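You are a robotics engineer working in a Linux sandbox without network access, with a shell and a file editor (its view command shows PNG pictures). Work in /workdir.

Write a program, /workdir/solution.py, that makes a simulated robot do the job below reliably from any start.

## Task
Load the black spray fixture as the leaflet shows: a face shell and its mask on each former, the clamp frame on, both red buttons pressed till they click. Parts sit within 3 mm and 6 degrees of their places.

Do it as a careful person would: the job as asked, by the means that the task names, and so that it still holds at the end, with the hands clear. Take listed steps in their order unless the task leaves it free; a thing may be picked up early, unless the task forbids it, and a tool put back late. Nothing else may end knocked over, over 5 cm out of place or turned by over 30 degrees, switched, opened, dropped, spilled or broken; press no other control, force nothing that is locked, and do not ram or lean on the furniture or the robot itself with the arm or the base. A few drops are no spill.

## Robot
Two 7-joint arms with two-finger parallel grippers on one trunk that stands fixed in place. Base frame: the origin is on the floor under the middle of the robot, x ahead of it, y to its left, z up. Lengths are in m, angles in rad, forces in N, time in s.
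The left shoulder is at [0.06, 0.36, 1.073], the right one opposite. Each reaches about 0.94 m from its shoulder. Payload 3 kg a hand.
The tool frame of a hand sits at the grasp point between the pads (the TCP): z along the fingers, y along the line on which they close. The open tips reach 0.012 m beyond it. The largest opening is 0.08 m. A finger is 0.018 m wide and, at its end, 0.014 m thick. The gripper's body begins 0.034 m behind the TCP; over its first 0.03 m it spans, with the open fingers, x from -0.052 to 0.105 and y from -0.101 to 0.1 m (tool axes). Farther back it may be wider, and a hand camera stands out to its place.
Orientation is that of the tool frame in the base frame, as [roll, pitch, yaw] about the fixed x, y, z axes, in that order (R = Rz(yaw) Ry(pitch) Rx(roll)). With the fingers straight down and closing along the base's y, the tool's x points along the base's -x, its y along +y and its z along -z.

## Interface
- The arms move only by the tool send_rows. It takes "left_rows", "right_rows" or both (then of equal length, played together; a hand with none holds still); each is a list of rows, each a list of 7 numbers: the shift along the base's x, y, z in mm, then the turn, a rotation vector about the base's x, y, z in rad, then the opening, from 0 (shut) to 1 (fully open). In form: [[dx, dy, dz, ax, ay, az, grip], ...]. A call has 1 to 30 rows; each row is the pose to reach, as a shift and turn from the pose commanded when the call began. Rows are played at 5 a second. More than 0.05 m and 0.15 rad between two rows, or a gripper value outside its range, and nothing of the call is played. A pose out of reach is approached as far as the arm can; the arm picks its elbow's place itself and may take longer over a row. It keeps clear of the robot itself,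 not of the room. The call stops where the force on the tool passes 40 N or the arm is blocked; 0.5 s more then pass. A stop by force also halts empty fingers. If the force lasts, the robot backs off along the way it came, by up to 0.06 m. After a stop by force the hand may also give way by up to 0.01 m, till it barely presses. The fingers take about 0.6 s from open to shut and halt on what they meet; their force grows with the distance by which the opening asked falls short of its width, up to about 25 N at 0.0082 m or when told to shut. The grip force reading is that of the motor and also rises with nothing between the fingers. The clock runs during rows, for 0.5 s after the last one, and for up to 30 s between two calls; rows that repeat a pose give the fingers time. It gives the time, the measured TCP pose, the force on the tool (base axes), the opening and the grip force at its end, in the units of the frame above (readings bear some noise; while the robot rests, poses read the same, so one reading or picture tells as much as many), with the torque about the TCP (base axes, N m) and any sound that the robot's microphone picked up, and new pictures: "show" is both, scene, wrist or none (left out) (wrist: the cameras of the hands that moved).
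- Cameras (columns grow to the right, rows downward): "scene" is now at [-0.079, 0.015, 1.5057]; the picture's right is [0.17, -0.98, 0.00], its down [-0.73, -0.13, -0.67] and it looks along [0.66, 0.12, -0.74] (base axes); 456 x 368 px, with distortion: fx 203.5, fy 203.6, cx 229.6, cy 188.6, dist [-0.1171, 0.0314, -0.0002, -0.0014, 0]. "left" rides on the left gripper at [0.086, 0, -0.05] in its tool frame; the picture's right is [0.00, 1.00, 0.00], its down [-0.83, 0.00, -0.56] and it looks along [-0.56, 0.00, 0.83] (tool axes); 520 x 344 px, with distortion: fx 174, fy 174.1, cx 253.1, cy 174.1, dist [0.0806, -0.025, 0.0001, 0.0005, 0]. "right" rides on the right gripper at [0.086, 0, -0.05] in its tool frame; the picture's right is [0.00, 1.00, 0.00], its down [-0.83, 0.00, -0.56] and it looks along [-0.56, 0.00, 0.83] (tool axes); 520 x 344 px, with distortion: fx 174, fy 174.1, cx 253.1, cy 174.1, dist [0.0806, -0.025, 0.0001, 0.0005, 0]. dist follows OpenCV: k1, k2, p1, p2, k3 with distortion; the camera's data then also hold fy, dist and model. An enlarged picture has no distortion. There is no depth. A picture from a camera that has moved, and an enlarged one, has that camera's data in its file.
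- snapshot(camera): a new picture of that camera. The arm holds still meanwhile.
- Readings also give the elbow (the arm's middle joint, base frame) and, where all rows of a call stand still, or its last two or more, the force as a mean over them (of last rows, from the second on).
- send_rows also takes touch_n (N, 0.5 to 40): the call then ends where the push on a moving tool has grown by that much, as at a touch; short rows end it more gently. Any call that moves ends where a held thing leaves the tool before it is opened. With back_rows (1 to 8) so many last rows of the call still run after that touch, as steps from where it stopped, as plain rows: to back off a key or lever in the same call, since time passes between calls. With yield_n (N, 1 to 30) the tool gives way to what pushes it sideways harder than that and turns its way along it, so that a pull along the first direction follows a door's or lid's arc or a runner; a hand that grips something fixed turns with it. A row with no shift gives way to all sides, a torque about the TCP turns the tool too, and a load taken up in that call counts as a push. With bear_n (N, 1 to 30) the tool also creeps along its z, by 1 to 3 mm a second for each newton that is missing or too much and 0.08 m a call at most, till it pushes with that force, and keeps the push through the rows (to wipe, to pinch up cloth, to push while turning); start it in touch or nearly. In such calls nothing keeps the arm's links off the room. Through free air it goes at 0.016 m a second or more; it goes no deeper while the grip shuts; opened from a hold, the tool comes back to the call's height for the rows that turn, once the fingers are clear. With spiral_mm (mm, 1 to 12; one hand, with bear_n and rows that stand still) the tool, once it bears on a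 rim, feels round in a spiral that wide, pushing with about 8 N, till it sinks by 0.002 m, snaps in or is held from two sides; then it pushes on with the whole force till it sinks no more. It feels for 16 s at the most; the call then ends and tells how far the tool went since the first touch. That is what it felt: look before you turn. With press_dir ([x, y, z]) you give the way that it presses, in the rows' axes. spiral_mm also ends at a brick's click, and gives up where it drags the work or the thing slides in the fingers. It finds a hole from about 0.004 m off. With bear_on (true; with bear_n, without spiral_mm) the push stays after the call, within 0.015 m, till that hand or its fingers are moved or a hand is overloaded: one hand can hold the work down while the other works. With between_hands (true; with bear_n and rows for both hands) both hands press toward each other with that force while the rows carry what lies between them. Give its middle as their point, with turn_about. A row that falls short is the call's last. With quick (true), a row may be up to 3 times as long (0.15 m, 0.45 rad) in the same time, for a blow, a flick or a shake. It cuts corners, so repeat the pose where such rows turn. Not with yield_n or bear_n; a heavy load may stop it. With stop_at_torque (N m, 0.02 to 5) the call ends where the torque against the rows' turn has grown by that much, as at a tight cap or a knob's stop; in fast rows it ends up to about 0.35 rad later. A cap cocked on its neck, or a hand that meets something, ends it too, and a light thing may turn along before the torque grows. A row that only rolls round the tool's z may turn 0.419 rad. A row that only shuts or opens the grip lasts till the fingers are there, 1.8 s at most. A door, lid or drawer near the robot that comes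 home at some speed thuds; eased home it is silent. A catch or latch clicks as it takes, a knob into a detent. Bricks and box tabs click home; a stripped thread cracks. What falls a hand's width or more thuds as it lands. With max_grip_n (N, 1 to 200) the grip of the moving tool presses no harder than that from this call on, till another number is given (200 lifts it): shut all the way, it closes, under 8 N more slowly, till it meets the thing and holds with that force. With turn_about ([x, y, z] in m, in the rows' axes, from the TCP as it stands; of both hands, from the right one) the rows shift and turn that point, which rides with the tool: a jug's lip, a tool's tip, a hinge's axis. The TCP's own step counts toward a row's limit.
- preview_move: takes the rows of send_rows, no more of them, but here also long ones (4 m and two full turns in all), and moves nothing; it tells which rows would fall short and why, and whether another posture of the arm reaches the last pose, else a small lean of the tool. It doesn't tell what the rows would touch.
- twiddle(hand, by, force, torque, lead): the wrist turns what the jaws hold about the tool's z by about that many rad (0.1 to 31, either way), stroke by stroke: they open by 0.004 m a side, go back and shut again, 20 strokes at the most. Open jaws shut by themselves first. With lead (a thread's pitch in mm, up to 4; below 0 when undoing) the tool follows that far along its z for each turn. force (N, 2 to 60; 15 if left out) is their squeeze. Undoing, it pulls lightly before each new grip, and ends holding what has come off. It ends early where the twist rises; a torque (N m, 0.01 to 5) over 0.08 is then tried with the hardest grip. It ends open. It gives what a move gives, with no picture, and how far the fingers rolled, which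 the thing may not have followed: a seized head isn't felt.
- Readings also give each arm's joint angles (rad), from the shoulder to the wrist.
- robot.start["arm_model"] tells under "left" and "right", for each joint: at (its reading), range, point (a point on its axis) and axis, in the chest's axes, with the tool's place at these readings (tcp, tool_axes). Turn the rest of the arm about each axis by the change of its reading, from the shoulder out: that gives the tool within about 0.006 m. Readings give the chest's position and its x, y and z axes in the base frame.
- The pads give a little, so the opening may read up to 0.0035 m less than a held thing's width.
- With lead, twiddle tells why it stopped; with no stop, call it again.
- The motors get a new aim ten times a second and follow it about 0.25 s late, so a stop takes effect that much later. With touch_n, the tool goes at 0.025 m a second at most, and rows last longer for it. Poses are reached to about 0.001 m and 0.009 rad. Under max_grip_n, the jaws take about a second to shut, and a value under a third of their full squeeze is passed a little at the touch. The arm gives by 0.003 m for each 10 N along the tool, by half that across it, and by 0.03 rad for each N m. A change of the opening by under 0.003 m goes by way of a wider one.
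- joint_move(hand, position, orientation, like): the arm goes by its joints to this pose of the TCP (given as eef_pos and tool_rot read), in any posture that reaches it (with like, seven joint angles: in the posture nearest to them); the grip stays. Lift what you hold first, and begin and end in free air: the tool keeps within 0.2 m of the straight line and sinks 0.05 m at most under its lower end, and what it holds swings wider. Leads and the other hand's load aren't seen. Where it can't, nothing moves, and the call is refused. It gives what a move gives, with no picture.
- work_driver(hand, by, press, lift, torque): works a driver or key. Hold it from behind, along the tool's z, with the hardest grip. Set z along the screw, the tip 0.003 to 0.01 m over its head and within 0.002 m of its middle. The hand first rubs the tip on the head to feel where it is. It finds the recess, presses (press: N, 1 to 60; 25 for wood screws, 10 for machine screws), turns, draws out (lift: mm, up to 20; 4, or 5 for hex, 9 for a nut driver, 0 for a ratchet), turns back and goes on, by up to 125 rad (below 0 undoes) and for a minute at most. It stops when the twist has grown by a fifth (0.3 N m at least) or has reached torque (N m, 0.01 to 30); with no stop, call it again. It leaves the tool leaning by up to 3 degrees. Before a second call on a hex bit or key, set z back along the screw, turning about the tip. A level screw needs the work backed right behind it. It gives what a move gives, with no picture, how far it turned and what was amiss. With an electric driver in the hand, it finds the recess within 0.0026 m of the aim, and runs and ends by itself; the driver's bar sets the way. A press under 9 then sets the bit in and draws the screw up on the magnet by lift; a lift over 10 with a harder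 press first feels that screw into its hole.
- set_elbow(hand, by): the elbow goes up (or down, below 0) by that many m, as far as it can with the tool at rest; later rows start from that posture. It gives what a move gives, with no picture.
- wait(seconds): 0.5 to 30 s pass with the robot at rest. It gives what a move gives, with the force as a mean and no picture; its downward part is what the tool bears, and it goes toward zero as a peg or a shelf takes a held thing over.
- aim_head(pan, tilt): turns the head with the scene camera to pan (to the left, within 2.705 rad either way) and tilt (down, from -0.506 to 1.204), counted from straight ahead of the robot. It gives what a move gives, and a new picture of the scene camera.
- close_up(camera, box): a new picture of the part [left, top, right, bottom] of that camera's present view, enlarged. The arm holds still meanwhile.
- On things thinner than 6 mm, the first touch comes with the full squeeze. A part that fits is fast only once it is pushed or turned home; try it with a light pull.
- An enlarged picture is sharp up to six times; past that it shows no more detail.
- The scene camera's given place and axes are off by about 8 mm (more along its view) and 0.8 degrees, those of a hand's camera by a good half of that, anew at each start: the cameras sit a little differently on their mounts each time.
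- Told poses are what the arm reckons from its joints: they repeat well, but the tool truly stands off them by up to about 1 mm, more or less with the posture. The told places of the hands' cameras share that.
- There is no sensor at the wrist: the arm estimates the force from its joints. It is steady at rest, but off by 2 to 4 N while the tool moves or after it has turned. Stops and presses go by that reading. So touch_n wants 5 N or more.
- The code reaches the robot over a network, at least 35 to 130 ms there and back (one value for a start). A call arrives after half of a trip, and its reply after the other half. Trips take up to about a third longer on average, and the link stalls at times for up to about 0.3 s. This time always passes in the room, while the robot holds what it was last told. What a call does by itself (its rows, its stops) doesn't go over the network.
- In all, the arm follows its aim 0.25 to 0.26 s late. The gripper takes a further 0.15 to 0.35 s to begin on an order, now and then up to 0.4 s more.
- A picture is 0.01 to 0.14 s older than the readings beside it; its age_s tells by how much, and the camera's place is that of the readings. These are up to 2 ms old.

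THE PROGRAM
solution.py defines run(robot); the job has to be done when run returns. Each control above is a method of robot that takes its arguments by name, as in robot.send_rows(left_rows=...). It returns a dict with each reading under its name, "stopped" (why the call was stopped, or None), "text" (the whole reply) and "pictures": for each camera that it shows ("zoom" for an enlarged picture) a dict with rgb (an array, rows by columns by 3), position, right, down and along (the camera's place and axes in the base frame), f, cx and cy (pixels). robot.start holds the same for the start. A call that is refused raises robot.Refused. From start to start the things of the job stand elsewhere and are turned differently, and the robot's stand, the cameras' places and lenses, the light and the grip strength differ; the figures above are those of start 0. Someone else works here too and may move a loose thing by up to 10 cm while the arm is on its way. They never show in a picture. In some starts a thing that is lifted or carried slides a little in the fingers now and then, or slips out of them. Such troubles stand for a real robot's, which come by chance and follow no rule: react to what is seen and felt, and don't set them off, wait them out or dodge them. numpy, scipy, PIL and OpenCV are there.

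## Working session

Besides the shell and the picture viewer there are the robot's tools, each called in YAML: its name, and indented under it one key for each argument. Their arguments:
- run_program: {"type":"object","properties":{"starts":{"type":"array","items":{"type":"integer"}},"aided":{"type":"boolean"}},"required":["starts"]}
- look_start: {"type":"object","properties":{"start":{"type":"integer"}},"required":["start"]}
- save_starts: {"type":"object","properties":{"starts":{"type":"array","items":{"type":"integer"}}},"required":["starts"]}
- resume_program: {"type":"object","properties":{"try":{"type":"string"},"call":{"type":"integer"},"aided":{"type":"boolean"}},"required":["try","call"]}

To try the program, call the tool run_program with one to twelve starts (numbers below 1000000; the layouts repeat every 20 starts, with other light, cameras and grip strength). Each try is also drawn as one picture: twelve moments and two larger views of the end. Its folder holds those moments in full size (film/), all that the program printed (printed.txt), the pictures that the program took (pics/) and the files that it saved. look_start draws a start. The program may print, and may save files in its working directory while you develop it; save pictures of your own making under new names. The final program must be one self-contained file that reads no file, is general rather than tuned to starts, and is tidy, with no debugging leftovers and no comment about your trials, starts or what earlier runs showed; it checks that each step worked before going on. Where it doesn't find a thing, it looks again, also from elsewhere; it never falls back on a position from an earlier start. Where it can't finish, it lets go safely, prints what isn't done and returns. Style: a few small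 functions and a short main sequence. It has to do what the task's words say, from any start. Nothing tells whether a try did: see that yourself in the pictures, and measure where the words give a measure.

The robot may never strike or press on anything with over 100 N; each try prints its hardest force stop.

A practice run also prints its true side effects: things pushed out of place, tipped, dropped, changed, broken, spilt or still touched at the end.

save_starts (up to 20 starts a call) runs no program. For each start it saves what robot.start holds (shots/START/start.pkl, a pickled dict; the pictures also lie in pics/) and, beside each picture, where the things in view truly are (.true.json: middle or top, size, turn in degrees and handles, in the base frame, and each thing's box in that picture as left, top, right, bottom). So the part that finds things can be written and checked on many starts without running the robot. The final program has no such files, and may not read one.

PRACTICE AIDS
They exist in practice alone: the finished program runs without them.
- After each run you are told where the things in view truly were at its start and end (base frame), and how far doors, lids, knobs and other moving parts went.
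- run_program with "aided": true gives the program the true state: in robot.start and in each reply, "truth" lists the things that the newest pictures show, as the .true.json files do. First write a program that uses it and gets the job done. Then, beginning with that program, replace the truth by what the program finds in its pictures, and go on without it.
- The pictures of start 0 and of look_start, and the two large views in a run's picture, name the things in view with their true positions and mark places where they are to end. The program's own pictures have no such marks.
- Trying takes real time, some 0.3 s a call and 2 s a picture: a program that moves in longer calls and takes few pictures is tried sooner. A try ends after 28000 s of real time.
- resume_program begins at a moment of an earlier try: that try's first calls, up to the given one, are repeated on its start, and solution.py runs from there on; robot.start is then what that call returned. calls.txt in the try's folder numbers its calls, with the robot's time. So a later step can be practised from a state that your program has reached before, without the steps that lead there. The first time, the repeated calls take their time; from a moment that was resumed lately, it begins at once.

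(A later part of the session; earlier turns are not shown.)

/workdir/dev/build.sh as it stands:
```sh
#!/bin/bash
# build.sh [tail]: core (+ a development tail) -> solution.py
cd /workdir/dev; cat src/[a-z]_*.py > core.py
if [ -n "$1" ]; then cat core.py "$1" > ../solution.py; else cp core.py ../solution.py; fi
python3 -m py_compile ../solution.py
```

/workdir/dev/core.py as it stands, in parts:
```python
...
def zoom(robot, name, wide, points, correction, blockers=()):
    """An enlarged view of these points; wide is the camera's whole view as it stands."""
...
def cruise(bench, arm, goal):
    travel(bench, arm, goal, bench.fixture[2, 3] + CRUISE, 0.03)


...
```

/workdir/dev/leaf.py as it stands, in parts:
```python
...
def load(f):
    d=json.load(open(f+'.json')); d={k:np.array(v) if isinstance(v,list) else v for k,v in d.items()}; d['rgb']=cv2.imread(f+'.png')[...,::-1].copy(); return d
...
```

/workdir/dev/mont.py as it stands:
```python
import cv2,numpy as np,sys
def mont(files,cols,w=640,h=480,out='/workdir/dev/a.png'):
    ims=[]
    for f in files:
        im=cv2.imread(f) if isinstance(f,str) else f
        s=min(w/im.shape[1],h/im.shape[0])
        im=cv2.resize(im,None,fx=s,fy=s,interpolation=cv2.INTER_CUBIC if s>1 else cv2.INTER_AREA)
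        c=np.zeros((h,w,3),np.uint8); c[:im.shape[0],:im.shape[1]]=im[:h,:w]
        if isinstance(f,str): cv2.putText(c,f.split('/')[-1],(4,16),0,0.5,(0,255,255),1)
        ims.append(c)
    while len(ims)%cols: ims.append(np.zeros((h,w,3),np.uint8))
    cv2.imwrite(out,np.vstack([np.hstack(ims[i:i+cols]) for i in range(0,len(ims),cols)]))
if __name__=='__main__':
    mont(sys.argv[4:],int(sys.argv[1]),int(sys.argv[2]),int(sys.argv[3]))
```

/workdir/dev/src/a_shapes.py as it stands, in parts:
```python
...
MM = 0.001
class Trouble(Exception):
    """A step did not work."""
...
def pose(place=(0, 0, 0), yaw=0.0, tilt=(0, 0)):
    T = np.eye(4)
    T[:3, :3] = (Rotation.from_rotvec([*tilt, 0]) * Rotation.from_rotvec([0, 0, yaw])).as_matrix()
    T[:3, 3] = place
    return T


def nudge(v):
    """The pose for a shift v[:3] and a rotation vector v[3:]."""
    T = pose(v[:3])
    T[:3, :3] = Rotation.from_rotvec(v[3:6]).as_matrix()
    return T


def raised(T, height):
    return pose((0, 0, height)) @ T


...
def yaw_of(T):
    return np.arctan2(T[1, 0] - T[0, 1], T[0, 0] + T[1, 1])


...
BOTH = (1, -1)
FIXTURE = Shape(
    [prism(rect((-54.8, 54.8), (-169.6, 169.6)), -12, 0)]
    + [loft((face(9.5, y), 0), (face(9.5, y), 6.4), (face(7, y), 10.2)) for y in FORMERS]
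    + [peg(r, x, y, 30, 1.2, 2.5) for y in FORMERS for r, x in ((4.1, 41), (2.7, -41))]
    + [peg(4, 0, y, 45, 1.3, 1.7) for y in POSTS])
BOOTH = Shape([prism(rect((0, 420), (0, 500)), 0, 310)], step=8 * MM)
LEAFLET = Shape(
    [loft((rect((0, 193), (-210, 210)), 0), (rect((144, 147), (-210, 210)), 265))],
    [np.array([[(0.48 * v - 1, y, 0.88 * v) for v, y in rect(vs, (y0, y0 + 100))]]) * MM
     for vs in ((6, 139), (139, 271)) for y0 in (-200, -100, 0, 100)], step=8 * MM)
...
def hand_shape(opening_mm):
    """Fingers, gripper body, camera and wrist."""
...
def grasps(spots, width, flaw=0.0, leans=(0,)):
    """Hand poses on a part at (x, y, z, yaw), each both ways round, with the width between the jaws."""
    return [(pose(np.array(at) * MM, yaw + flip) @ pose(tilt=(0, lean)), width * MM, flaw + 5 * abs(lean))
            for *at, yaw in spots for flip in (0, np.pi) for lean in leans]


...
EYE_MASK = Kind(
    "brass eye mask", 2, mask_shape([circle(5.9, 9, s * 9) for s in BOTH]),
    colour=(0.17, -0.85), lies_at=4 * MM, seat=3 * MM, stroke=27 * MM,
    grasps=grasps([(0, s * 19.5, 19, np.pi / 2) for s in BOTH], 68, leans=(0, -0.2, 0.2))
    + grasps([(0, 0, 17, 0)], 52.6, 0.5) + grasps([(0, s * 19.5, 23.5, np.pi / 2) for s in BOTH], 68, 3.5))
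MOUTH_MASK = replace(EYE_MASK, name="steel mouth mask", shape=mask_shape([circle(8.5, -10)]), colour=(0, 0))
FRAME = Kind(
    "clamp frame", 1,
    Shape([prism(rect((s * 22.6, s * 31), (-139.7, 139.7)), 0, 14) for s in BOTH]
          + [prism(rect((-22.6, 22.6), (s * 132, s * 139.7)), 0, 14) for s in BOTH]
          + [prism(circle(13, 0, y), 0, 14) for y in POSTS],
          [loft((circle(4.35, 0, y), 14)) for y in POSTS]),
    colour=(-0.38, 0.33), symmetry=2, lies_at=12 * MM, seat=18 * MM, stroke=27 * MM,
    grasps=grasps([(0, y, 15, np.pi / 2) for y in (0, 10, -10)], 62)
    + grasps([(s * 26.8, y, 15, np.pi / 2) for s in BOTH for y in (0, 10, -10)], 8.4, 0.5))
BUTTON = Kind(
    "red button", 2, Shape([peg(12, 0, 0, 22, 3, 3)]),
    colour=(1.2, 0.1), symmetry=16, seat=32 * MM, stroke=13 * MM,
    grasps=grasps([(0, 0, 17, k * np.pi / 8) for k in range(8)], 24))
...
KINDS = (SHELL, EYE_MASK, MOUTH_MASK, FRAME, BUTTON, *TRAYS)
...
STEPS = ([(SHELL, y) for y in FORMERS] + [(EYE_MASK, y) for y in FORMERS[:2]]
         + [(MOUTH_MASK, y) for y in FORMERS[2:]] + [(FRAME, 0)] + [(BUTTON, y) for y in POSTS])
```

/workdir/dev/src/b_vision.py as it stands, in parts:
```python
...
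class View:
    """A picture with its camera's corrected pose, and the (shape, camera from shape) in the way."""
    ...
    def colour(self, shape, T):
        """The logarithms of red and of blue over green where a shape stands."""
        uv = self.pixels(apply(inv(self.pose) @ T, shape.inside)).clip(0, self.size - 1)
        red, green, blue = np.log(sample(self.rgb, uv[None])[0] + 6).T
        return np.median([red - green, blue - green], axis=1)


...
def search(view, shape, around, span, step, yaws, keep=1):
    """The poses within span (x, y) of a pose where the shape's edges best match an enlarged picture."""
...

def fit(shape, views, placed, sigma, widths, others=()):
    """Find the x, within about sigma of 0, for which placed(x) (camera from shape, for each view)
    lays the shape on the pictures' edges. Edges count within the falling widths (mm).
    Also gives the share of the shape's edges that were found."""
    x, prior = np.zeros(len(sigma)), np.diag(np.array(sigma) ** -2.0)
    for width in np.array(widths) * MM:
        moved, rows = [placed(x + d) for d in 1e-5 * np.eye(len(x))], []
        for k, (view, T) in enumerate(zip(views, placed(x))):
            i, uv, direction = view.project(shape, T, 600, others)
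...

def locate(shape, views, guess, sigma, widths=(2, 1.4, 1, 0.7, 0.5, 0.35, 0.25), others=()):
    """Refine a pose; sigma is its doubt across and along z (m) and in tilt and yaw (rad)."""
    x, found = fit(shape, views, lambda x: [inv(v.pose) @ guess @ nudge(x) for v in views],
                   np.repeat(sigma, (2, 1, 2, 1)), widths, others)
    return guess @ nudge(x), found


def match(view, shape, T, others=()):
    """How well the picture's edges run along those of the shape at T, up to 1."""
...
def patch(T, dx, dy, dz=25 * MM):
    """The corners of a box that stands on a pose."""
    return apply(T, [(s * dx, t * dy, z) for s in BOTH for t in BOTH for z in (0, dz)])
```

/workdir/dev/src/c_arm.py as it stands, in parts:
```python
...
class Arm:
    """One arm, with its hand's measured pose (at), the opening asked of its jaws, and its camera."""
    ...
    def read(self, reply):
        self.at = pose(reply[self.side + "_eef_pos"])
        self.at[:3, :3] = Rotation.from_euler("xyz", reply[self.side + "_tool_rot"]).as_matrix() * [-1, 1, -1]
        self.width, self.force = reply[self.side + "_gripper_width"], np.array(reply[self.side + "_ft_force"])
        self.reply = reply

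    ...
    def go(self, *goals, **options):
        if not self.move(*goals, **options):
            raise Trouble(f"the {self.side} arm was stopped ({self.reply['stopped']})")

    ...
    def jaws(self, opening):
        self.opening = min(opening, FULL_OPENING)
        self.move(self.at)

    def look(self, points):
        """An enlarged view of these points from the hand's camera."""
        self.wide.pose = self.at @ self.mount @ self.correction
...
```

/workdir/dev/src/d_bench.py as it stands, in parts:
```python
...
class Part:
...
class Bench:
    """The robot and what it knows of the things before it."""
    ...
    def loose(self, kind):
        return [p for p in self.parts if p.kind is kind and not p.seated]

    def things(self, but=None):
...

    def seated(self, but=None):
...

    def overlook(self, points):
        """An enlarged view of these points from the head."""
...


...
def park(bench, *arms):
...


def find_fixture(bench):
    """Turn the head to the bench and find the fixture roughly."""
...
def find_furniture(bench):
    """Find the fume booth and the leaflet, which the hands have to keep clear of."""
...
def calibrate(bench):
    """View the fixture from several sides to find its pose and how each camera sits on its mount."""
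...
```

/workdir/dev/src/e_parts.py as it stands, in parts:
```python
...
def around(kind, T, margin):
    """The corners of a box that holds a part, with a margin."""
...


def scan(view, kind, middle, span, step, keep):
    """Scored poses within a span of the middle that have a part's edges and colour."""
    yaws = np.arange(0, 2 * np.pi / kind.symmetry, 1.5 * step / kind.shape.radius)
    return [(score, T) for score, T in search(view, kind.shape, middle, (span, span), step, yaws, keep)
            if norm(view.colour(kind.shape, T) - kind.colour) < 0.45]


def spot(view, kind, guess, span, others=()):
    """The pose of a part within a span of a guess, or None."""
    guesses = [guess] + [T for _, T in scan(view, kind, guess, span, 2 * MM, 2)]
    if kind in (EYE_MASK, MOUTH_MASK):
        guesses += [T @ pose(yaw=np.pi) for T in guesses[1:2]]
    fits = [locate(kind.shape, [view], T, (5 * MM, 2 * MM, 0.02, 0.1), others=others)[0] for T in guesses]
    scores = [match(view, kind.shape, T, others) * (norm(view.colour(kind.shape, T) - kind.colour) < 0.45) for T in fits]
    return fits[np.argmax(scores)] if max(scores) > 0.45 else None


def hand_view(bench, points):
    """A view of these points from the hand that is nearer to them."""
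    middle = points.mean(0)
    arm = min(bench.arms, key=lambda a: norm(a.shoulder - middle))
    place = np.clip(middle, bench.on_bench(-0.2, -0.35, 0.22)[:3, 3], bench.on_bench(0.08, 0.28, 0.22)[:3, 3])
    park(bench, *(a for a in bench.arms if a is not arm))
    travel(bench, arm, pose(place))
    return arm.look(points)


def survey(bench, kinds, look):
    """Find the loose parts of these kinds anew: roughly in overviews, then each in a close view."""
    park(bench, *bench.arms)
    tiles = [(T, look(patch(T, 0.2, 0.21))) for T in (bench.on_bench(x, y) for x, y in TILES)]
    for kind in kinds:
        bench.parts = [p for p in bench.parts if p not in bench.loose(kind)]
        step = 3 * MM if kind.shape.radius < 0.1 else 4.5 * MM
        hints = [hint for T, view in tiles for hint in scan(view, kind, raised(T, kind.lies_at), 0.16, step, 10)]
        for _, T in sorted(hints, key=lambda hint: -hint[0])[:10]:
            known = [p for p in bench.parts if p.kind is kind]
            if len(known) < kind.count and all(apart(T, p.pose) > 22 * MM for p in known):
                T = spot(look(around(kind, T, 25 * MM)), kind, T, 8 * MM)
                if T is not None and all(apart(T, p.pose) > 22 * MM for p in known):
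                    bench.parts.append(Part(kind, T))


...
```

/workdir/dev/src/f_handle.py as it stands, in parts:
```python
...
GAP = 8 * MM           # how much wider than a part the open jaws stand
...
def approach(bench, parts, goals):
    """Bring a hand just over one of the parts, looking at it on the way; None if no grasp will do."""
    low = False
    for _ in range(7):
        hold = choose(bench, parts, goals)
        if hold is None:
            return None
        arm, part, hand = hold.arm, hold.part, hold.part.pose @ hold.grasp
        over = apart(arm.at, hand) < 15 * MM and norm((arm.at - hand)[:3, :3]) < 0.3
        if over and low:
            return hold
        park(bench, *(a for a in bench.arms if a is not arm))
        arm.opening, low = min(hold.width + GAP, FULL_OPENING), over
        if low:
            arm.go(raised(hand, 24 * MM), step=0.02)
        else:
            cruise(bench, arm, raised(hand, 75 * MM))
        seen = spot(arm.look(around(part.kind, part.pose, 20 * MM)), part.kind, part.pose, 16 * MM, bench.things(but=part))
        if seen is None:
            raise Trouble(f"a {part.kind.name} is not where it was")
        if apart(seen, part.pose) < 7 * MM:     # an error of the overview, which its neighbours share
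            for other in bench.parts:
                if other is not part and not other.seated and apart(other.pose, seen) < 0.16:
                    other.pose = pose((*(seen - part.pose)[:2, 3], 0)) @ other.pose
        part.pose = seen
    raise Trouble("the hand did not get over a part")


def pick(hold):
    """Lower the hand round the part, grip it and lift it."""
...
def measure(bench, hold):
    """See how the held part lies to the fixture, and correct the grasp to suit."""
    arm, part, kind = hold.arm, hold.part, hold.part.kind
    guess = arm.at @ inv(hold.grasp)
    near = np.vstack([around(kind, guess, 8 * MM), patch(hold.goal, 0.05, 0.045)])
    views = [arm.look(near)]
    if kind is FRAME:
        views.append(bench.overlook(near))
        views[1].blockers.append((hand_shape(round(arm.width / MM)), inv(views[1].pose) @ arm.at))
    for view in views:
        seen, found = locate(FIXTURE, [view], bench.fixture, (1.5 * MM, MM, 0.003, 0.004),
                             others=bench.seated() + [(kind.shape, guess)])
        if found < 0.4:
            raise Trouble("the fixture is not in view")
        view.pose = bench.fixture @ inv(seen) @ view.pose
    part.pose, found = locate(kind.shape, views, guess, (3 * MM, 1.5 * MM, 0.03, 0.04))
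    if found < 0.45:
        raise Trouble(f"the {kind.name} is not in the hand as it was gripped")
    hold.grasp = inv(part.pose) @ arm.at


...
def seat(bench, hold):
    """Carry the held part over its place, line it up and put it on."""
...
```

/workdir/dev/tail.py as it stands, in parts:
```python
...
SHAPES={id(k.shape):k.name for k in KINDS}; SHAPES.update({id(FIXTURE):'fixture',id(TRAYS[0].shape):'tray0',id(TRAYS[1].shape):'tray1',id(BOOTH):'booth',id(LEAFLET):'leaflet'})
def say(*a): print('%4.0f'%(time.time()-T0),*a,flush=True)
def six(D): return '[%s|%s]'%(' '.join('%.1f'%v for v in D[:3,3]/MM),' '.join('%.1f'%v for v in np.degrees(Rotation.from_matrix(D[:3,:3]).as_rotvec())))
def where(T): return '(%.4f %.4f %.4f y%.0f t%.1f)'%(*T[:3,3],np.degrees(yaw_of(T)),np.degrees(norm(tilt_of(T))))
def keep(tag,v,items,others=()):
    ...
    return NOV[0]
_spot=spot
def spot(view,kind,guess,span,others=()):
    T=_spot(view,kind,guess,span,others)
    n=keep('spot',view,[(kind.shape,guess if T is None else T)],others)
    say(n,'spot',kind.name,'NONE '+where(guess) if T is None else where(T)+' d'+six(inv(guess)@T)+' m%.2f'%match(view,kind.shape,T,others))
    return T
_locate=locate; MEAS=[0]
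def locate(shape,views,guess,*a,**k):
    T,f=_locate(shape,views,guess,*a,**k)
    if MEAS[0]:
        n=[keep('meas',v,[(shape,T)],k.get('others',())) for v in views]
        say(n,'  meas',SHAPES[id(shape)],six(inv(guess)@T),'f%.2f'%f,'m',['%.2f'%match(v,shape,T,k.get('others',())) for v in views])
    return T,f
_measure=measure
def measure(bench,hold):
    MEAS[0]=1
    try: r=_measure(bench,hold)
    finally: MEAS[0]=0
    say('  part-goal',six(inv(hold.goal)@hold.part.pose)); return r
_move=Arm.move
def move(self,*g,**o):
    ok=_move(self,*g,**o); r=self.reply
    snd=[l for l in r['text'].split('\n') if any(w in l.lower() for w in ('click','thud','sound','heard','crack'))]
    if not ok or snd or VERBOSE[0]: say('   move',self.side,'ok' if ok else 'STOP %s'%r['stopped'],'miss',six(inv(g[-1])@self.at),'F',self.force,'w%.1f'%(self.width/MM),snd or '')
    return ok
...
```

View /workdir/runs/012_start1/film.png

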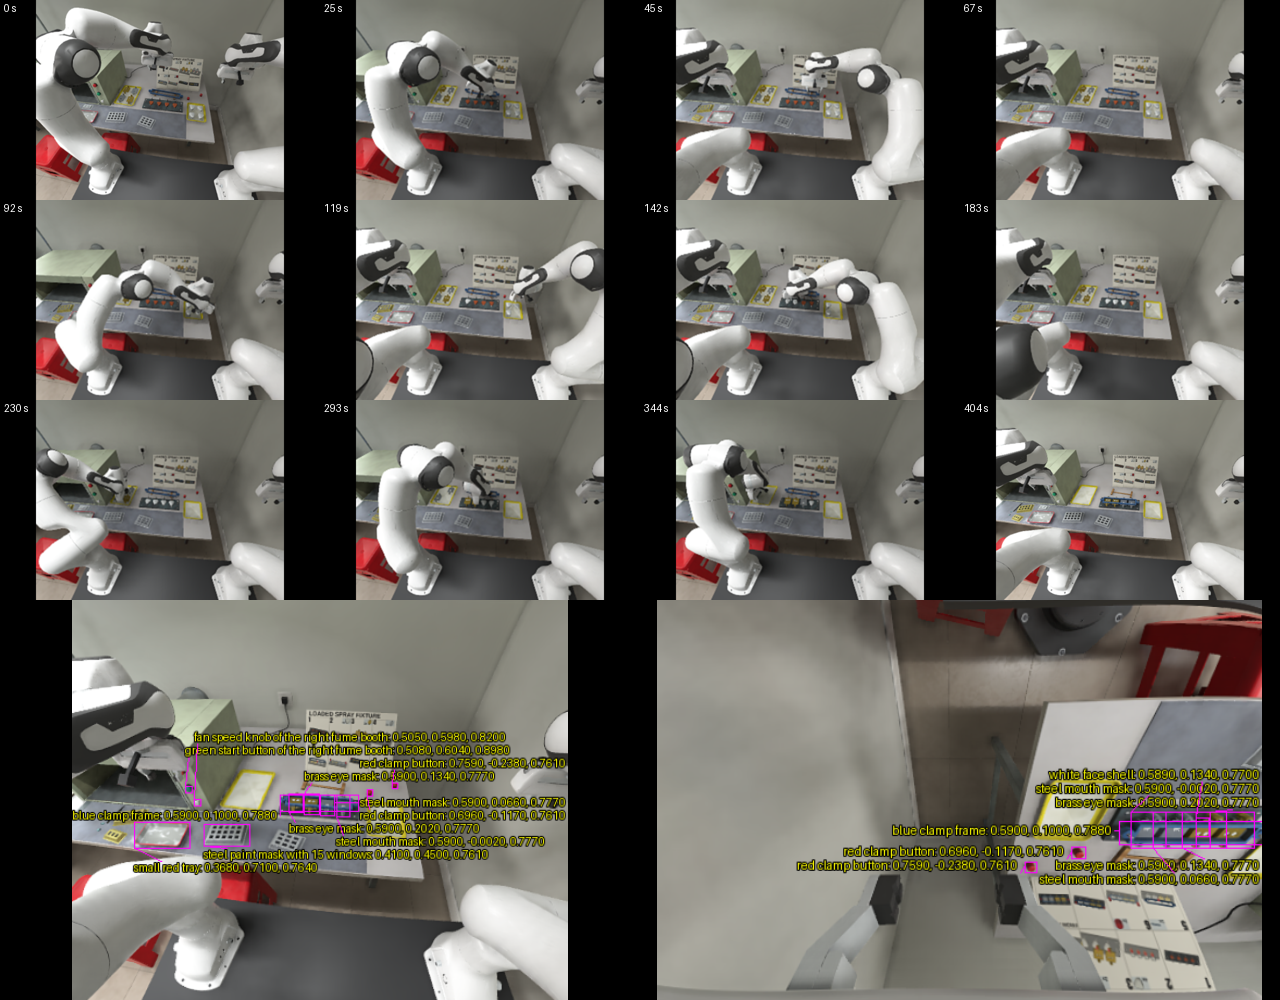

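```bash
cd /workdir/dev; python3 - <<'E'
s=open('src/a_shapes.py').read()
s=s.replace("seat=3 * MM, stroke=27 * MM","seat=4.3 * MM, stroke=25.7 * MM").replace("seat=18 * MM, stroke=27 * MM","seat=19 * MM, stroke=26 * MM")
s=s.replace("""    grasps=grasps([(0, y, 15, np.pi / 2) for y in (0, 10, -10)], 62)
    + grasps([(s * 26.8, y, 15, np.pi / 2) for s in BOTH for y in (0, 10, -10)], 8.4, 0.5))""",
"""    grasps=grasps([(0, 0, 15, np.pi / 2)], 62) + grasps([(s * 26.8, 0, 15, np.pi / 2) for s in BOTH], 8.4, 1))""")
s=s.replace("seat=32 * MM, stroke=13 * MM","seat=33 * MM, stroke=12 * MM")
open('src/a_shapes.py','w').write(s)

s=open('src/e_parts.py').read()
old=s[s.index("def spot("):s.index("def hand_view")]
s=s.replace(old,'''def spot(views, kind, guess, span, others=()):
    """The pose of a part within a span of a guess, or None."""
    guesses = [guess] + [T for _, T in scan(views[-1], kind, guess, span, 2 * MM, 2)]
    if kind in (EYE_MASK, MOUTH_MASK):
        guesses += [T @ pose(yaw=np.pi) for T in guesses[1:2]]
    fits = [locate(kind.shape, views, T, (5 * MM, 2 * MM, 0.02, 0.1), others=others)[0] for T in guesses]
    scores = [min(match(view, kind.shape, T, others) * has_colour(view, kind, T) for view in views) for T in fits]
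    return fits[np.argmax(scores)] if max(scores) > 0.5 else None


def views_of(bench, arm, kind, points):
    """The hand's view of a part; the frame's ends are out of its sight, so the head looks too."""
    views = [arm.look(points)]
    if kind is FRAME:
        views.append(bench.overlook(points))
        views[1].blockers.append((hand_shape(round(arm.width / MM)), inv(views[1].pose) @ arm.at))
    return views


''')
s=s.replace('''def scan(view''','''def has_colour(view, kind, T):
    return norm(view.colour(kind.shape, T) - kind.colour) < 0.45


def scan(view''')
s=s.replace("""    return [(score, T) for score, T in search(view, kind.shape, middle, (span, span), step, yaws, keep)
            if norm(view.colour(kind.shape, T) - kind.colour) < 0.45]""","""    return [hit for hit in search(view, kind.shape, middle, (span, span), step, yaws, keep) if has_colour(view, kind, hit[1])]""")
s=s.replace("T = spot(look(around(kind, T, 25 * MM)), kind, T, 8 * MM)","T = spot([look(around(kind, T, 25 * MM))], kind, T, 8 * MM)")
open('src/e_parts.py','w').write(s)

s=open('src/f_handle.py').read()
s=s.replace("""        seen = spot(arm.look(around(part.kind, part.pose, 20 * MM)), part.kind, part.pose, 16 * MM, bench.things(but=part))
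""","""        views = views_of(bench, arm, part.kind, around(part.kind, part.pose, 20 * MM))
        seen = spot(views, part.kind, part.pose, 16 * MM, bench.things(but=part))
""")
old=s[s.index("    near = np.vstack"):s.index("    for view in views:")]
s=s.replace(old,"    views = views_of(bench, arm, kind, np.vstack([around(kind, guess, 8 * MM), patch(hold.goal, 0.05, 0.045)]))\n")
s=s.replace("""    part.pose, found = locate(kind.shape, views, guess, (3 * MM, 1.5 * MM, 0.03, 0.04))
    if found < 0.45:
        raise Trouble(f"the {kind.name} is not in the hand as it was gripped")
    hold.grasp = inv(part.pose) @ arm.at
""","""    play = (3 * MM, 1.5 * MM, 2 * MM, 0.006, 0.05, 0.02)      # what the pads leave free, in the hand's frame
    x, _ = fit(kind.shape, views, lambda x: [inv(v.pose) @ arm.at @ nudge(x) @ inv(hold.grasp) for v in views], play)
    hold.grasp = hold.grasp @ inv(nudge(x))
    part.pose = arm.at @ inv(hold.grasp)
    if match(views[0], kind.shape, part.pose) < 0.5:
        raise Trouble(f"the {kind.name} is not in the hand as it was gripped")
""")
open('src/f_handle.py','w').write(s)

s=open('src/b_vision.py').read()
s=s.replace("def fit(shape, views, placed, sigma, widths, others=()):","def fit(shape, views, placed, sigma, widths=WIDTHS, others=()):")
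s=s.replace("widths=(2, 1.4, 1, 0.7, 0.5, 0.35, 0.25), others","widths=WIDTHS, others")
s=s.replace("seeing\n\n","seeing\n\nWIDTHS = (2, 1.4, 1, 0.7, 0.5, 0.35, 0.25)\n\n\n")
open('src/b_vision.py','w').write(s)

s=open('t_dbg.py').read()
a=s.index("_spot=spot"); b=s.index("_move=Arm.move")
s=s[:a]+'''_spot=spot
def spot(views,kind,guess,span,others=()):
    T=_spot(views,kind,guess,span,others)
    n=[keep('spot',view,[(kind.shape,guess if T is None else T)],others) for view in views]
    say(n,'spot',kind.name,'NONE '+where(guess) if T is None else where(T)+' d'+six(inv(guess)@T)+' m%.2f'%min(match(v,kind.shape,T,others) for v in views))
    return T
_views_of=views_of; LASTV=[None]
def views_of(*a):
    LASTV[0]=_views_of(*a); return LASTV[0]
_measure=measure
def measure(bench,hold):
    g=hold.grasp
    try: return _measure(bench,hold)
    finally:
        P=hold.arm.at@inv(hold.grasp); sh=hold.part.kind.shape
        n=[keep('meas',v,[(sh,P),(FIXTURE,bench.fixture)],bench.seated()) for v in LASTV[0]]
        say(n,'  meas shift',six(inv(hold.grasp)@g),'part-goal',six(inv(hold.goal)@P),'m',' '.join('%.2f/%.2f'%(match(v,sh,P),match(v,FIXTURE,bench.fixture,bench.seated()+[(sh,P)])) for v in LASTV[0]))
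'''+s[b:]
s=s.replace("'STOP %s'%r['stopped']","'STOP %s'%str(r['stopped']).replace('the force on the tool changed by as much as was asked; the commanded pose now lies on the row\\'s line, as far along as the tool got','touch')")
s+='''
SH={v:k for k,v in SHAPES.items()}
def save_state(b,name):
    d=dict(F=b.fixture,furn=[T for s,T in b.furniture],corr=[a.correction for a in b.arms],hc=b.head_correction,head={k:v for k,v in b.head.__dict__.items()},parts=[(KINDS.index(p.kind),p.pose,p.seated) for p in b.parts],
           mount=[a.mount for a in b.arms],wide=[a.wide.__dict__ for a in b.arms],sh=[(a.shoulder,a.roll_range) for a in b.arms],clock=max(a.reply['clock'] for a in b.arms))
    pickle.dump(d,open('state_%s.pkl'%name,'wb'))
def load_state(robot,path):
    d=pickle.load(open(path,'rb')); b=Bench.__new__(Bench); b.robot=robot; b.arms=[]
    def mk(x): v=View.__new__(View); v.__dict__.update(x); return v
    r=robot.wait(seconds=0.5)
    for i,side in enumerate(('left','right')):
        a=Arm.__new__(Arm); a.robot,a.side=robot,side; a.shoulder,a.roll_range=d['sh'][i]; a.read(r); a.opening=a.width; a.wide=mk(d['wide'][i]); a.mount=d['mount'][i]; a.correction=d['corr'][i]; b.arms.append(a)
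    b.head=mk(d['head']); b.head_correction=d['hc']; b.fixture=d['F']; b.furniture=list(zip((BOOTH,LEAFLET),d['furn'])); b.parts=[Part(KINDS[k],T,s) for k,T,s in d['parts']]
    return b
'''
open('t_dbg.py','w').write(s)
E
cat > t_first.py <<'E'


def run(robot):
    b=Bench(robot); park(b,*b.arms); find_fixture(b); calibrate(b); find_furniture(b)
    say('fixture',where(b.fixture),'%.4f'%yaw_of(b.fixture),[where(T) for s,T in b.furniture])
    survey(b,KINDS,b.overlook)
    for n,(kind,y) in enumerate(STEPS[:9]+STEPS[10:]):
        save_state(b,n); say('STATE',n,'clock',max(a.reply['clock'] for a in b.arms))
        goals=[b.fixture@pose((0,y*MM,kind.seat),2*np.pi*k/kind.symmetry) for k in range(kind.symmetry)]
        hold=approach(b,b.loose(kind),goals)
        pick(hold); VERBOSE[0]=kind is BUTTON
        if kind is BUTTON:
            global release
            def release(h): print(h.arm.reply['text']); h.arm.jaws(h.width+GAP); h.arm.go(raised(h.arm.at,35*MM),step=8*MM)
        seat(b,hold)
        hold.part.pose,hold.part.seated=hold.goal,True
        spot([hold.arm.look(around(kind,hold.goal,10*MM))],kind,hold.goal,4*MM,b.things(but=hold.part))
    save_state(b,'end')
E
cat t_dbg.py t_first.py > tail.py; ./build.sh tail.py
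```

```text
(no output)
```

run_program:
  starts: [4,17]

```text
start 4: the program crashed; ended at 226 s after 163 calls; force stops 0; side effects: none; picture: runs/013_start4/film.png
truly, at the start (base frame, m): white face shell middle [0.509, -0.161, 0.762], turned -78.0 degrees; brass eye mask middle [0.613, 0.398, 0.765], turned -87.0 degrees; white face shell middle [0.509, -0.229, 0.762], turned -105.0 degrees; brass eye mask middle [0.732, 0.481, 0.765], turned -92.0 degrees; white face shell middle [0.591, -0.161, 0.762], turned -98.0 degrees; steel mouth mask middle [0.597, 0.515, 0.765], turned -86.0 degrees; white face shell middle [0.591, -0.229, 0.762], turned -70.0 degrees; steel mouth mask middle [0.747, 0.393, 0.765], turned -88.0 degrees; blue clamp frame middle [0.697, 0.125, 0.769], turned -91.0 degrees; red clamp button middle [0.696, -0.231, 0.761], turned 137.0 degrees; red clamp button middle [0.692, -0.077, 0.761], turned -128.0 degrees; steel paint mask with 9 windows middle [0.4, 0.2, 0.76], turned -104.0 degrees; wooden rest middle [0.697, 0.125, 0.756], turned -91.0 degrees; tray of face shells middle [0.551, -0.195, 0.757], turned -90.0 degrees; steel paint mask with 15 windows middle [0.41, 0.45, 0.761], turned -84.0 degrees; tray of face masks middle [0.673, 0.439, 0.757], turned -90.0 degrees
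truly, at the end (base frame, m): white face shell middle [0.589, 0.066, 0.77], turned -90.0 degrees; brass eye mask middle [0.619, 0.328, 0.763], turned 91.0 degrees; white face shell middle [0.589, 0.202, 0.77], turned -91.0 degrees; brass eye mask middle [0.732, 0.481, 0.765], turned -92.0 degrees; white face shell middle [0.589, -0.002, 0.77], turned -90.0 degrees; steel mouth mask middle [0.597, 0.515, 0.765], turned -86.0 degrees; white face shell middle [0.589, 0.134, 0.77], turned -90.0 degrees; steel mouth mask middle [0.747, 0.393, 0.765], turned -88.0 degrees; blue clamp frame middle [0.697, 0.125, 0.769], turned -91.0 degrees; red clamp button middle [0.696, -0.231, 0.761], turned 137.0 degrees; red clamp button middle [0.692, -0.077, 0.761], turned -128.0 degrees; wooden rest middle [0.697, 0.125, 0.756], turned -91.0 degrees; tray of face masks middle [0.673, 0.439, 0.757], turned -90.0 degrees; steel paint mask with 9 windows middle [0.4, 0.2, 0.76], turned -104.0 degrees; steel paint mask with 15 windows middle [0.41, 0.45, 0.761], turned -84.0 degrees; fan speed knob of the right fume booth middle [0.505, 0.598, 0.82], turned to 0.0 degrees (shut 0.0, open 120.0)
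truly, parts that move: red stop button of the right fume booth slides from 0 (shut) to 4 (open) mm: -0 at the start, -0 to -0 on the way, -0 at the end; green start button of the right fume booth slides from 0 (shut) to 4 (open) mm: -0 at the start, -0 to -0 on the way, -0 at the end; fan speed knob of the right fume booth turns from 0 (shut) to 120 (open) degrees: 0 at the start, 0 to 0 on the way, 0 at the end
267 [28] spot face shell (0.5897 0.0655 0.7629 y-0 t0.4) d[-0.0 0.2 0.8|0.3 -0.3 -0.1] m0.95
 267 STATE 3 clock 167.3
 278 [29] spot face shell (0.5913 -0.1617 0.7551 y-8 t0.4) d[-0.1 0.0 1.3|0.0 -0.4 -0.1] m0.88
 280 [30] spot face shell (0.5909 -0.1619 0.7547 y-8 t0.2) d[-0.4 -0.2 -0.3|0.1 0.1 0.1] m0.85
 280 pick face shell right grasp [6.4 -2.0 23.0|0.0 0.0 21.2] at (0.5909 -0.1619 0.7547 y-8 t0.2)
 287   width 42.0
 292 [31]   meas shift [-0.2 -0.4 0.1|-0.1 -0.5 -0.8] part-goal [0.6 -0.6 25.5|0.3 -0.7 -0.9] m 0.78/0.72
 295 [32]   meas shift [-0.1 0.1 -0.2|-0.1 -0.1 -0.3] part-goal [-0.3 -0.6 13.4|-0.4 0.1 -0.3] m 0.75/0.77
 301   before lower [0.1 -0.0 11.6|0.2 0.0 -0.3]
 307   lower True [-0.1 0.1 0.4|0.1 -0.2 -0.0] F [-2.8 -1.7  4.3]
 313 [33] spot face shell (0.5894 -0.0026 0.7631 y0 t0.3) d[-0.3 0.1 1.0|0.1 -0.3 0.4] m0.96
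 313 STATE 4 clock 199.5
 329 [34] spot brass eye mask (0.6132 0.3978 0.7542 y2 t0.4) d[0.4 0.3 0.2|-0.2 -0.0 -0.1] m0.87
 333 [35] spot brass eye mask (0.6134 0.3983 0.7540 y2 t0.0) d[0.1 0.4 -0.2|0.5 0.0 -0.0] m0.87
 333 pick brass eye mask left grasp [0.0 19.5 19.0|-0.0 -0.0 -90.0] at (0.6134 0.3983 0.7540 y2 t0.0)
 341   width 67.5
 344    move left STOP stopped in row 9 (left hand): the held thing left the tool; the commanded pose is now the measured one miss [-45.1 5.7 20.8|0.0 -0.4 0.5] F [-0.1 -1.3  0.8] w0.0 
Traceback (most recent call last):
  File "solution.py", line 938, in run
    seat(b,hold)
    ~~~~^^^^^^^^
  File "solution.py", line 844, in seat
    cruise(bench, arm, raised(hold.goal, kind.stroke + 15 * MM) @ hold.grasp)
    ~~~~~~^^^^^^^^^^^^^^^^^^^^^^^^^^^^^^^^^^^^^^^^^^^^^^^^^^^^^^^^^^^^^^^^^^^
  File "solution.py", line 761, in cruise
    travel(bench, arm, goal, bench.fixture[2, 3] + CRUISE, 0.03)
    ~~~~~~^^^^^^^^^^^^^^^^^^^^^^^^^^^^^^^^^^^^^^^^^^^^^^^^^^^^^^
  File "solution.py", line 564, in travel
    arm.go(start, *max(turned, key=room), end, goal, step=step)
    ~~~~~~^^^^^^^^^^^^^^^^^^^^^^^^^^^^^^^^^^^^^^^^^^^^^^^^^^^^^
  File "solution.py", line 481, in go
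    raise Trouble(f"the {self.side} arm was stopped ({self.reply['stopped']})")
<run_path>.Trouble: the left arm was stopped (stopped in row 9 (left hand): the held thing left the tool; the commanded pose is now the measured one)

start 17: the program ran to its end; ended at 368 s after 272 calls; force stops 0; side effects: none; picture: runs/013_start17/film.png
truly, at the start (base frame, m): white face shell middle [0.475, -0.165, 0.762], turned -1.0 degrees; brass eye mask middle [0.623, 0.358, 0.765], turned -82.0 degrees; white face shell middle [0.458, -0.232, 0.762], turned -105.0 degrees; brass eye mask middle [0.734, 0.452, 0.765], turned -87.0 degrees; white face shell middle [0.54, -0.163, 0.762], turned -98.0 degrees; steel mouth mask middle [0.616, 0.442, 0.765], turned -88.0 degrees; white face shell middle [0.54, -0.232, 0.762], turned -70.0 degrees; steel mouth mask middle [0.741, 0.368, 0.765], turned -83.0 degrees; blue clamp frame middle [0.744, 0.089, 0.769], turned -89.0 degrees; red clamp button middle [0.632, -0.204, 0.761], turned 64.0 degrees; red clamp button middle [0.628, -0.085, 0.761], turned -44.0 degrees; wooden rest middle [0.744, 0.089, 0.756], turned -89.0 degrees; steel paint mask with 9 windows middle [0.4, 0.2, 0.76], turned -104.0 degrees; tray of face masks middle [0.679, 0.405, 0.757], turned -85.0 degrees; tray of face shells middle [0.5, -0.198, 0.757], turned -90.0 degrees; steel paint mask with 15 windows middle [0.41, 0.45, 0.761], turned -84.0 degrees
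truly, at the end (base frame, m): white face shell middle [0.589, 0.202, 0.77], turned -89.0 degrees; brass eye mask middle [0.59, 0.202, 0.777], turned -90.0 degrees; white face shell middle [0.589, 0.066, 0.77], turned -90.0 degrees; brass eye mask middle [0.59, 0.134, 0.777], turned -90.0 degrees; white face shell middle [0.589, -0.002, 0.77], turned -89.0 degrees; steel mouth mask middle [0.59, -0.002, 0.777], turned -90.0 degrees; white face shell middle [0.589, 0.134, 0.77], turned -89.0 degrees; steel mouth mask middle [0.59, 0.066, 0.777], turned -90.0 degrees; blue clamp frame middle [0.59, 0.1, 0.788], turned -90.0 degrees; red clamp button middle [0.59, -0.052, 0.808], turned 62.0 degrees; red clamp button middle [0.628, -0.085, 0.761], turned -44.0 degrees; tray of face shells middle [0.5, -0.198, 0.757], turned -90.0 degrees; wooden rest middle [0.744, 0.089, 0.756], turned -89.0 degrees; red stop button of the right fume booth middle [0.508, 0.598, 0.985], slid to -0.0 (shut 0.0, open 0.004); masking leaflet middle [0.904, -0.036, 0.883], turned -91.0 degrees; green start button of the right fume booth middle [0.508, 0.604, 0.898], slid to -0.0 (shut 0.0, open 0.004)
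truly, parts that move: red stop button of the right fume booth slides from 0 (shut) to 4 (open) mm: -0 at the start, -0 to -0 on the way, -0 at the end; green start button of the right fume booth slides from 0 (shut) to 4 (open) mm: -0 at the start, -0 to -0 on the way, -0 at the end; fan speed knob of the right fume booth turns from 0 (shut) to 120 (open) degrees: 0 at the start, 0 to 0 on the way, 0 at the end
2.7  3.7]
 504 [62] spot clamp frame (0.5894 0.0985 0.7803 y0 t0.2) d[-1.0 -1.6 -0.8|-0.2 -0.2 -0.0] m0.72
 504 STATE 9 clock 333.7
 515 [63] spot red button (0.6327 -0.2034 0.7506 y2 t0.3) d[0.3 2.2 0.5|-0.1 -0.2 1.1] m0.95
 518 [64] spot red button (0.6328 -0.2030 0.7504 y2 t0.3) d[0.1 0.4 -0.2|0.0 -0.0 0.6] m0.88
 518 pick red button right grasp [0.0 0.0 17.0|0.0 0.0 0.0] at (0.6328 -0.2030 0.7504 y2 t0.3)
 523   width 23.3
 527    move right ok miss [0.1 0.2 0.5|-0.1 -0.0 0.2] F [-0.6  1.3  0. ] w23.3 
 528 [65]   meas shift [-0.1 0.4 -0.2|-0.0 0.2 0.0] part-goal [-0.1 0.6 27.2|-0.1 0.2 0.2] m 0.74/0.60
 529    move right ok miss [-0.0 0.6 0.3|-0.1 0.2 -0.3] F [-0.1 -1.  -0.2] w23.3 
 530 [66]   meas shift [-0.4 -0.2 0.3|-0.0 0.1 0.0] part-goal [-0.5 0.3 16.7|-0.1 0.3 -0.3] m 0.74/0.65
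 532    move right ok miss [-0.2 -1.0 -0.7|-0.1 -0.2 0.2] F [ 0.  -0.8  0.3] w23.3 
 533    move right ok miss [-0.1 0.3 0.4|-0.1 -0.2 0.2] F [ 0.  -1.2 -0.4] w23.3 
 535    move right ok miss [0.3 -0.0 -0.7|0.3 0.4 -0.3] F [-0.1 -0.9 -0.6] w23.3 
 536    move right ok miss [0.1 0.3 0.3|-0.1 -0.2 -0.3] F [ 0.3 -2.  -1.5] w23.3 
 536   before lower [0.1 0.2 14.3|-0.1 -0.2 -0.3]
 540    move right ok miss [-0.2 -0.0 0.5|-0.1 -0.2 0.2] F [-0.3  1.3  1.5] w23.3 
 542    move right ok miss [-0.0 0.3 3.6|-0.1 0.3 0.2] F [-2.5 -1.6  9.4] w23.3 
 542   lower True [-0.1 0.2 1.6|-0.1 0.3 0.2] F [-2.5 -1.6  9.4]
clock: 364.5
left_eef_pos: [0.3296, 0.4802, 1.1234]
left_tool_rot: [-3.138, 0.0, -3.138]
left_ft_force: [-2.0, 2.2, -0.6]
left_moment: [-0.22, -0.06, -0.16]
left_gripper_width: 0.0698
left_grasp_force: 0.0
left_joint angles: [-0.251, -0.866, -0.134, 2.669, -0.101, 1.337, -0.312]
left_elbow: [-0.1242, 0.3239, 1.3399]
right_eef_pos: [0.5915, -0.0519, 0.814]
right_tool_rot: [-3.14, 0.0, -3.135]
right_ft_force: [-2.5, -1.6, 9.4]
right_moment: [-0.01, 0.29, -0.17]
right_gripper_width: 0.0233
right_grasp_force: 24.2
right_joint angles: [0.314, 0.593, 0.213, 1.96, -0.211, 0.611, 0.658]
right_elbow: [0.2861, -0.2678, 1.29]
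right joints allow a turn about the tool's z of: [2.094, -4.712]
chest position: [-0.0003, -0.0002, 1.073]
chest axes: [[1.0, 0.0, 0.0003], [0.0, 1.0, 0.0], [-0.0003, 0.0, 1.0]]
head pan, tilt: [0.098, 0.833]
 545    move right ok miss [-0.2 0.0 0.2|0.0 0.0 -0.0] F [ 1.5  1.2 -0.3] w32.3 
 547    move right ok miss [0.2 -0.6 -4.4|0.0 0.0 -0.0] F [ 0.1 -0.3 -2.5] w32.3 
 548 [67] spot red button (0.5905 -0.0511 0.7969 y-0 t0.1) d[-0.5 0.9 1.8|-0.1 0.0 -0.7] m0.92
```

```bash
cd /workdir/dev; ls ../runs/013_start4/film; tail -5 ../runs/013_start4/calls.txt | cut -c1-250; python3 - <<'E'
import cv2
im=cv2.imread('../runs/013_start4/film.png'); print(im.shape); cv2.imwrite('a.png',im[600:])
E
```

```text
00_0s.png
01_18s.png
02_36s.png
03_47s.png
04_65s.png
05_83s.png
06_101s.png
07_122s.png
08_144s.png
09_160s.png
10_190s.png
11_226s.png
159 218.7 s send_rows
160 220.8 s send_rows
161 222.5 s send_rows
162 223.8 s send_rows
163 226.2 s send_rows
(1000, 1280, 3)
```

View /workdir/dev/a.png

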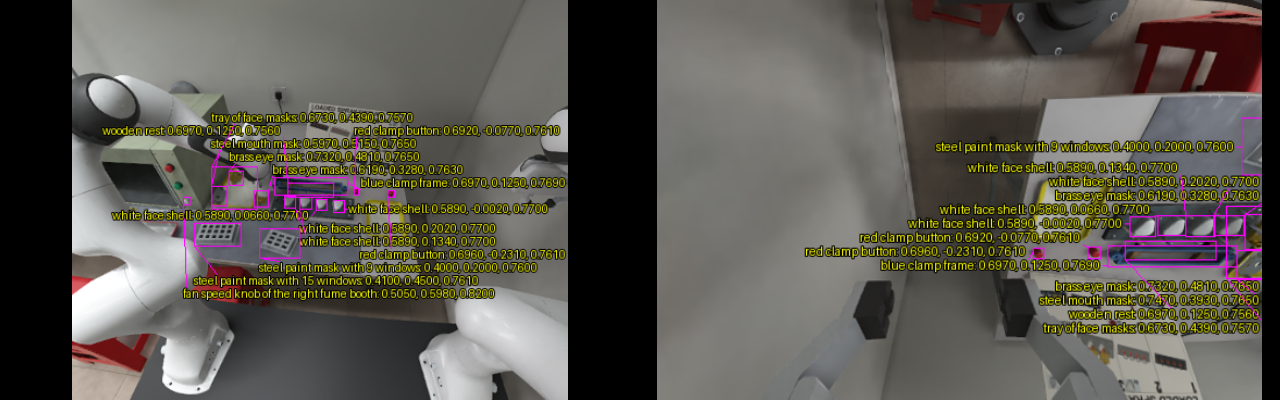

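```bash
cd /workdir/dev; cat > t_r.py <<'E'


def run(robot):
    b=load_state(robot,'/workdir/runs/013_start4/state_4.pkl')
    L=b.arms[0]; L.opening=0.08
    P=pose((0.619,0.328,0.75))
    cruise(b,L,pose((0.619,0.328,0.86))); L.look(patch(P,.06,.06))
    cruise(b,L,pose((0.619,0.328,0.85),-np.pi/2)); L.look(patch(P,.06,.06))
    park(b,L); b.overlook(patch(P,.06,.06))
E
cat t_dbg.py t_r.py > tail.py; ./build.sh tail.py; tail -4 ../runs/013_start17/calls.txt
```

```text
269 364.5 s send_rows
270 366.6 s send_rows
271 368.1 s send_rows
272 368.2 s close_up
```

resume_program:
  try: "013_start4"
  call: 163
  aided: true

```text
start 4: the program ran to its end; ended at 242 s after 9 calls; force stops 0; side effects: none; picture: runs/014_start4/film.png
truly, at the start (base frame, m): white face shell middle [0.509, -0.161, 0.762], turned -78.0 degrees; brass eye mask middle [0.613, 0.398, 0.765], turned -87.0 degrees; white face shell middle [0.509, -0.229, 0.762], turned -105.0 degrees; brass eye mask middle [0.732, 0.481, 0.765], turned -92.0 degrees; white face shell middle [0.591, -0.161, 0.762], turned -98.0 degrees; steel mouth mask middle [0.597, 0.515, 0.765], turned -86.0 degrees; white face shell middle [0.591, -0.229, 0.762], turned -70.0 degrees; steel mouth mask middle [0.747, 0.393, 0.765], turned -88.0 degrees; blue clamp frame middle [0.697, 0.125, 0.769], turned -91.0 degrees; red clamp button middle [0.696, -0.231, 0.761], turned 137.0 degrees; red clamp button middle [0.692, -0.077, 0.761], turned -128.0 degrees; steel paint mask with 9 windows middle [0.4, 0.2, 0.76], turned -104.0 degrees; wooden rest middle [0.697, 0.125, 0.756], turned -91.0 degrees; tray of face shells middle [0.551, -0.195, 0.757], turned -90.0 degrees; steel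 paint mask with 15 windows middle [0.41, 0.45, 0.761], turned -84.0 degrees; tray of face masks middle [0.673, 0.439, 0.757], turned -90.0 degrees
truly, at the end (base frame, m): white face shell middle [0.589, 0.066, 0.77], turned -90.0 degrees; brass eye mask middle [0.619, 0.328, 0.763], turned 91.0 degrees; white face shell middle [0.589, 0.202, 0.77], turned -91.0 degrees; brass eye mask middle [0.732, 0.481, 0.765], turned -92.0 degrees; white face shell middle [0.589, -0.002, 0.77], turned -90.0 degrees; steel mouth mask middle [0.597, 0.515, 0.765], turned -86.0 degrees; white face shell middle [0.589, 0.134, 0.77], turned -90.0 degrees; steel mouth mask middle [0.747, 0.393, 0.765], turned -88.0 degrees; blue clamp frame middle [0.697, 0.125, 0.769], turned -91.0 degrees; red clamp button middle [0.696, -0.231, 0.761], turned 137.0 degrees; red clamp button middle [0.692, -0.077, 0.761], turned -128.0 degrees; green start button of the right fume booth middle [0.508, 0.604, 0.898], slid to -0.0 (shut 0.0, open 0.004); steel paint mask with 15 windows middle [0.41, 0.45, 0.761], turned -84.0 degrees; fan speed knob of the right fume booth middle [0.505, 0.598, 0.82], turned to 0.0 degrees (shut 0.0, open 120.0); small red tray middle [0.368, 0.71, 0.764], turned -86.0 degrees
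truly, parts that move: red stop button of the right fume booth slides from 0 (shut) to 4 (open) mm: -0 at the start, -0 to -0 on the way, -0 at the end; green start button of the right fume booth slides from 0 (shut) to 4 (open) mm: -0 at the start, -0 to -0 on the way, -0 at the end; fan speed knob of the right fume booth turns from 0 (shut) to 120 (open) degrees: 0 at the start, 0 to 0 on the way, 0 at the end
```

```bash
cd /workdir/dev; python3 mont.py 3 520 380 ../runs/014_start4/pics/*zoom.png; ls ../runs/014_start4/pics; python3 - <<'E'
import json,glob
for f in glob.glob('../runs/014_start4/pics/*zoom.true.json')[:1]:
    print([t for t in json.load(open(f))['things'] if 'brass' in t['name']])
E
```

```text
197_zoom.json
197_zoom.png
199_zoom.json
199_zoom.png
204_zoom.json
204_zoom.png
```

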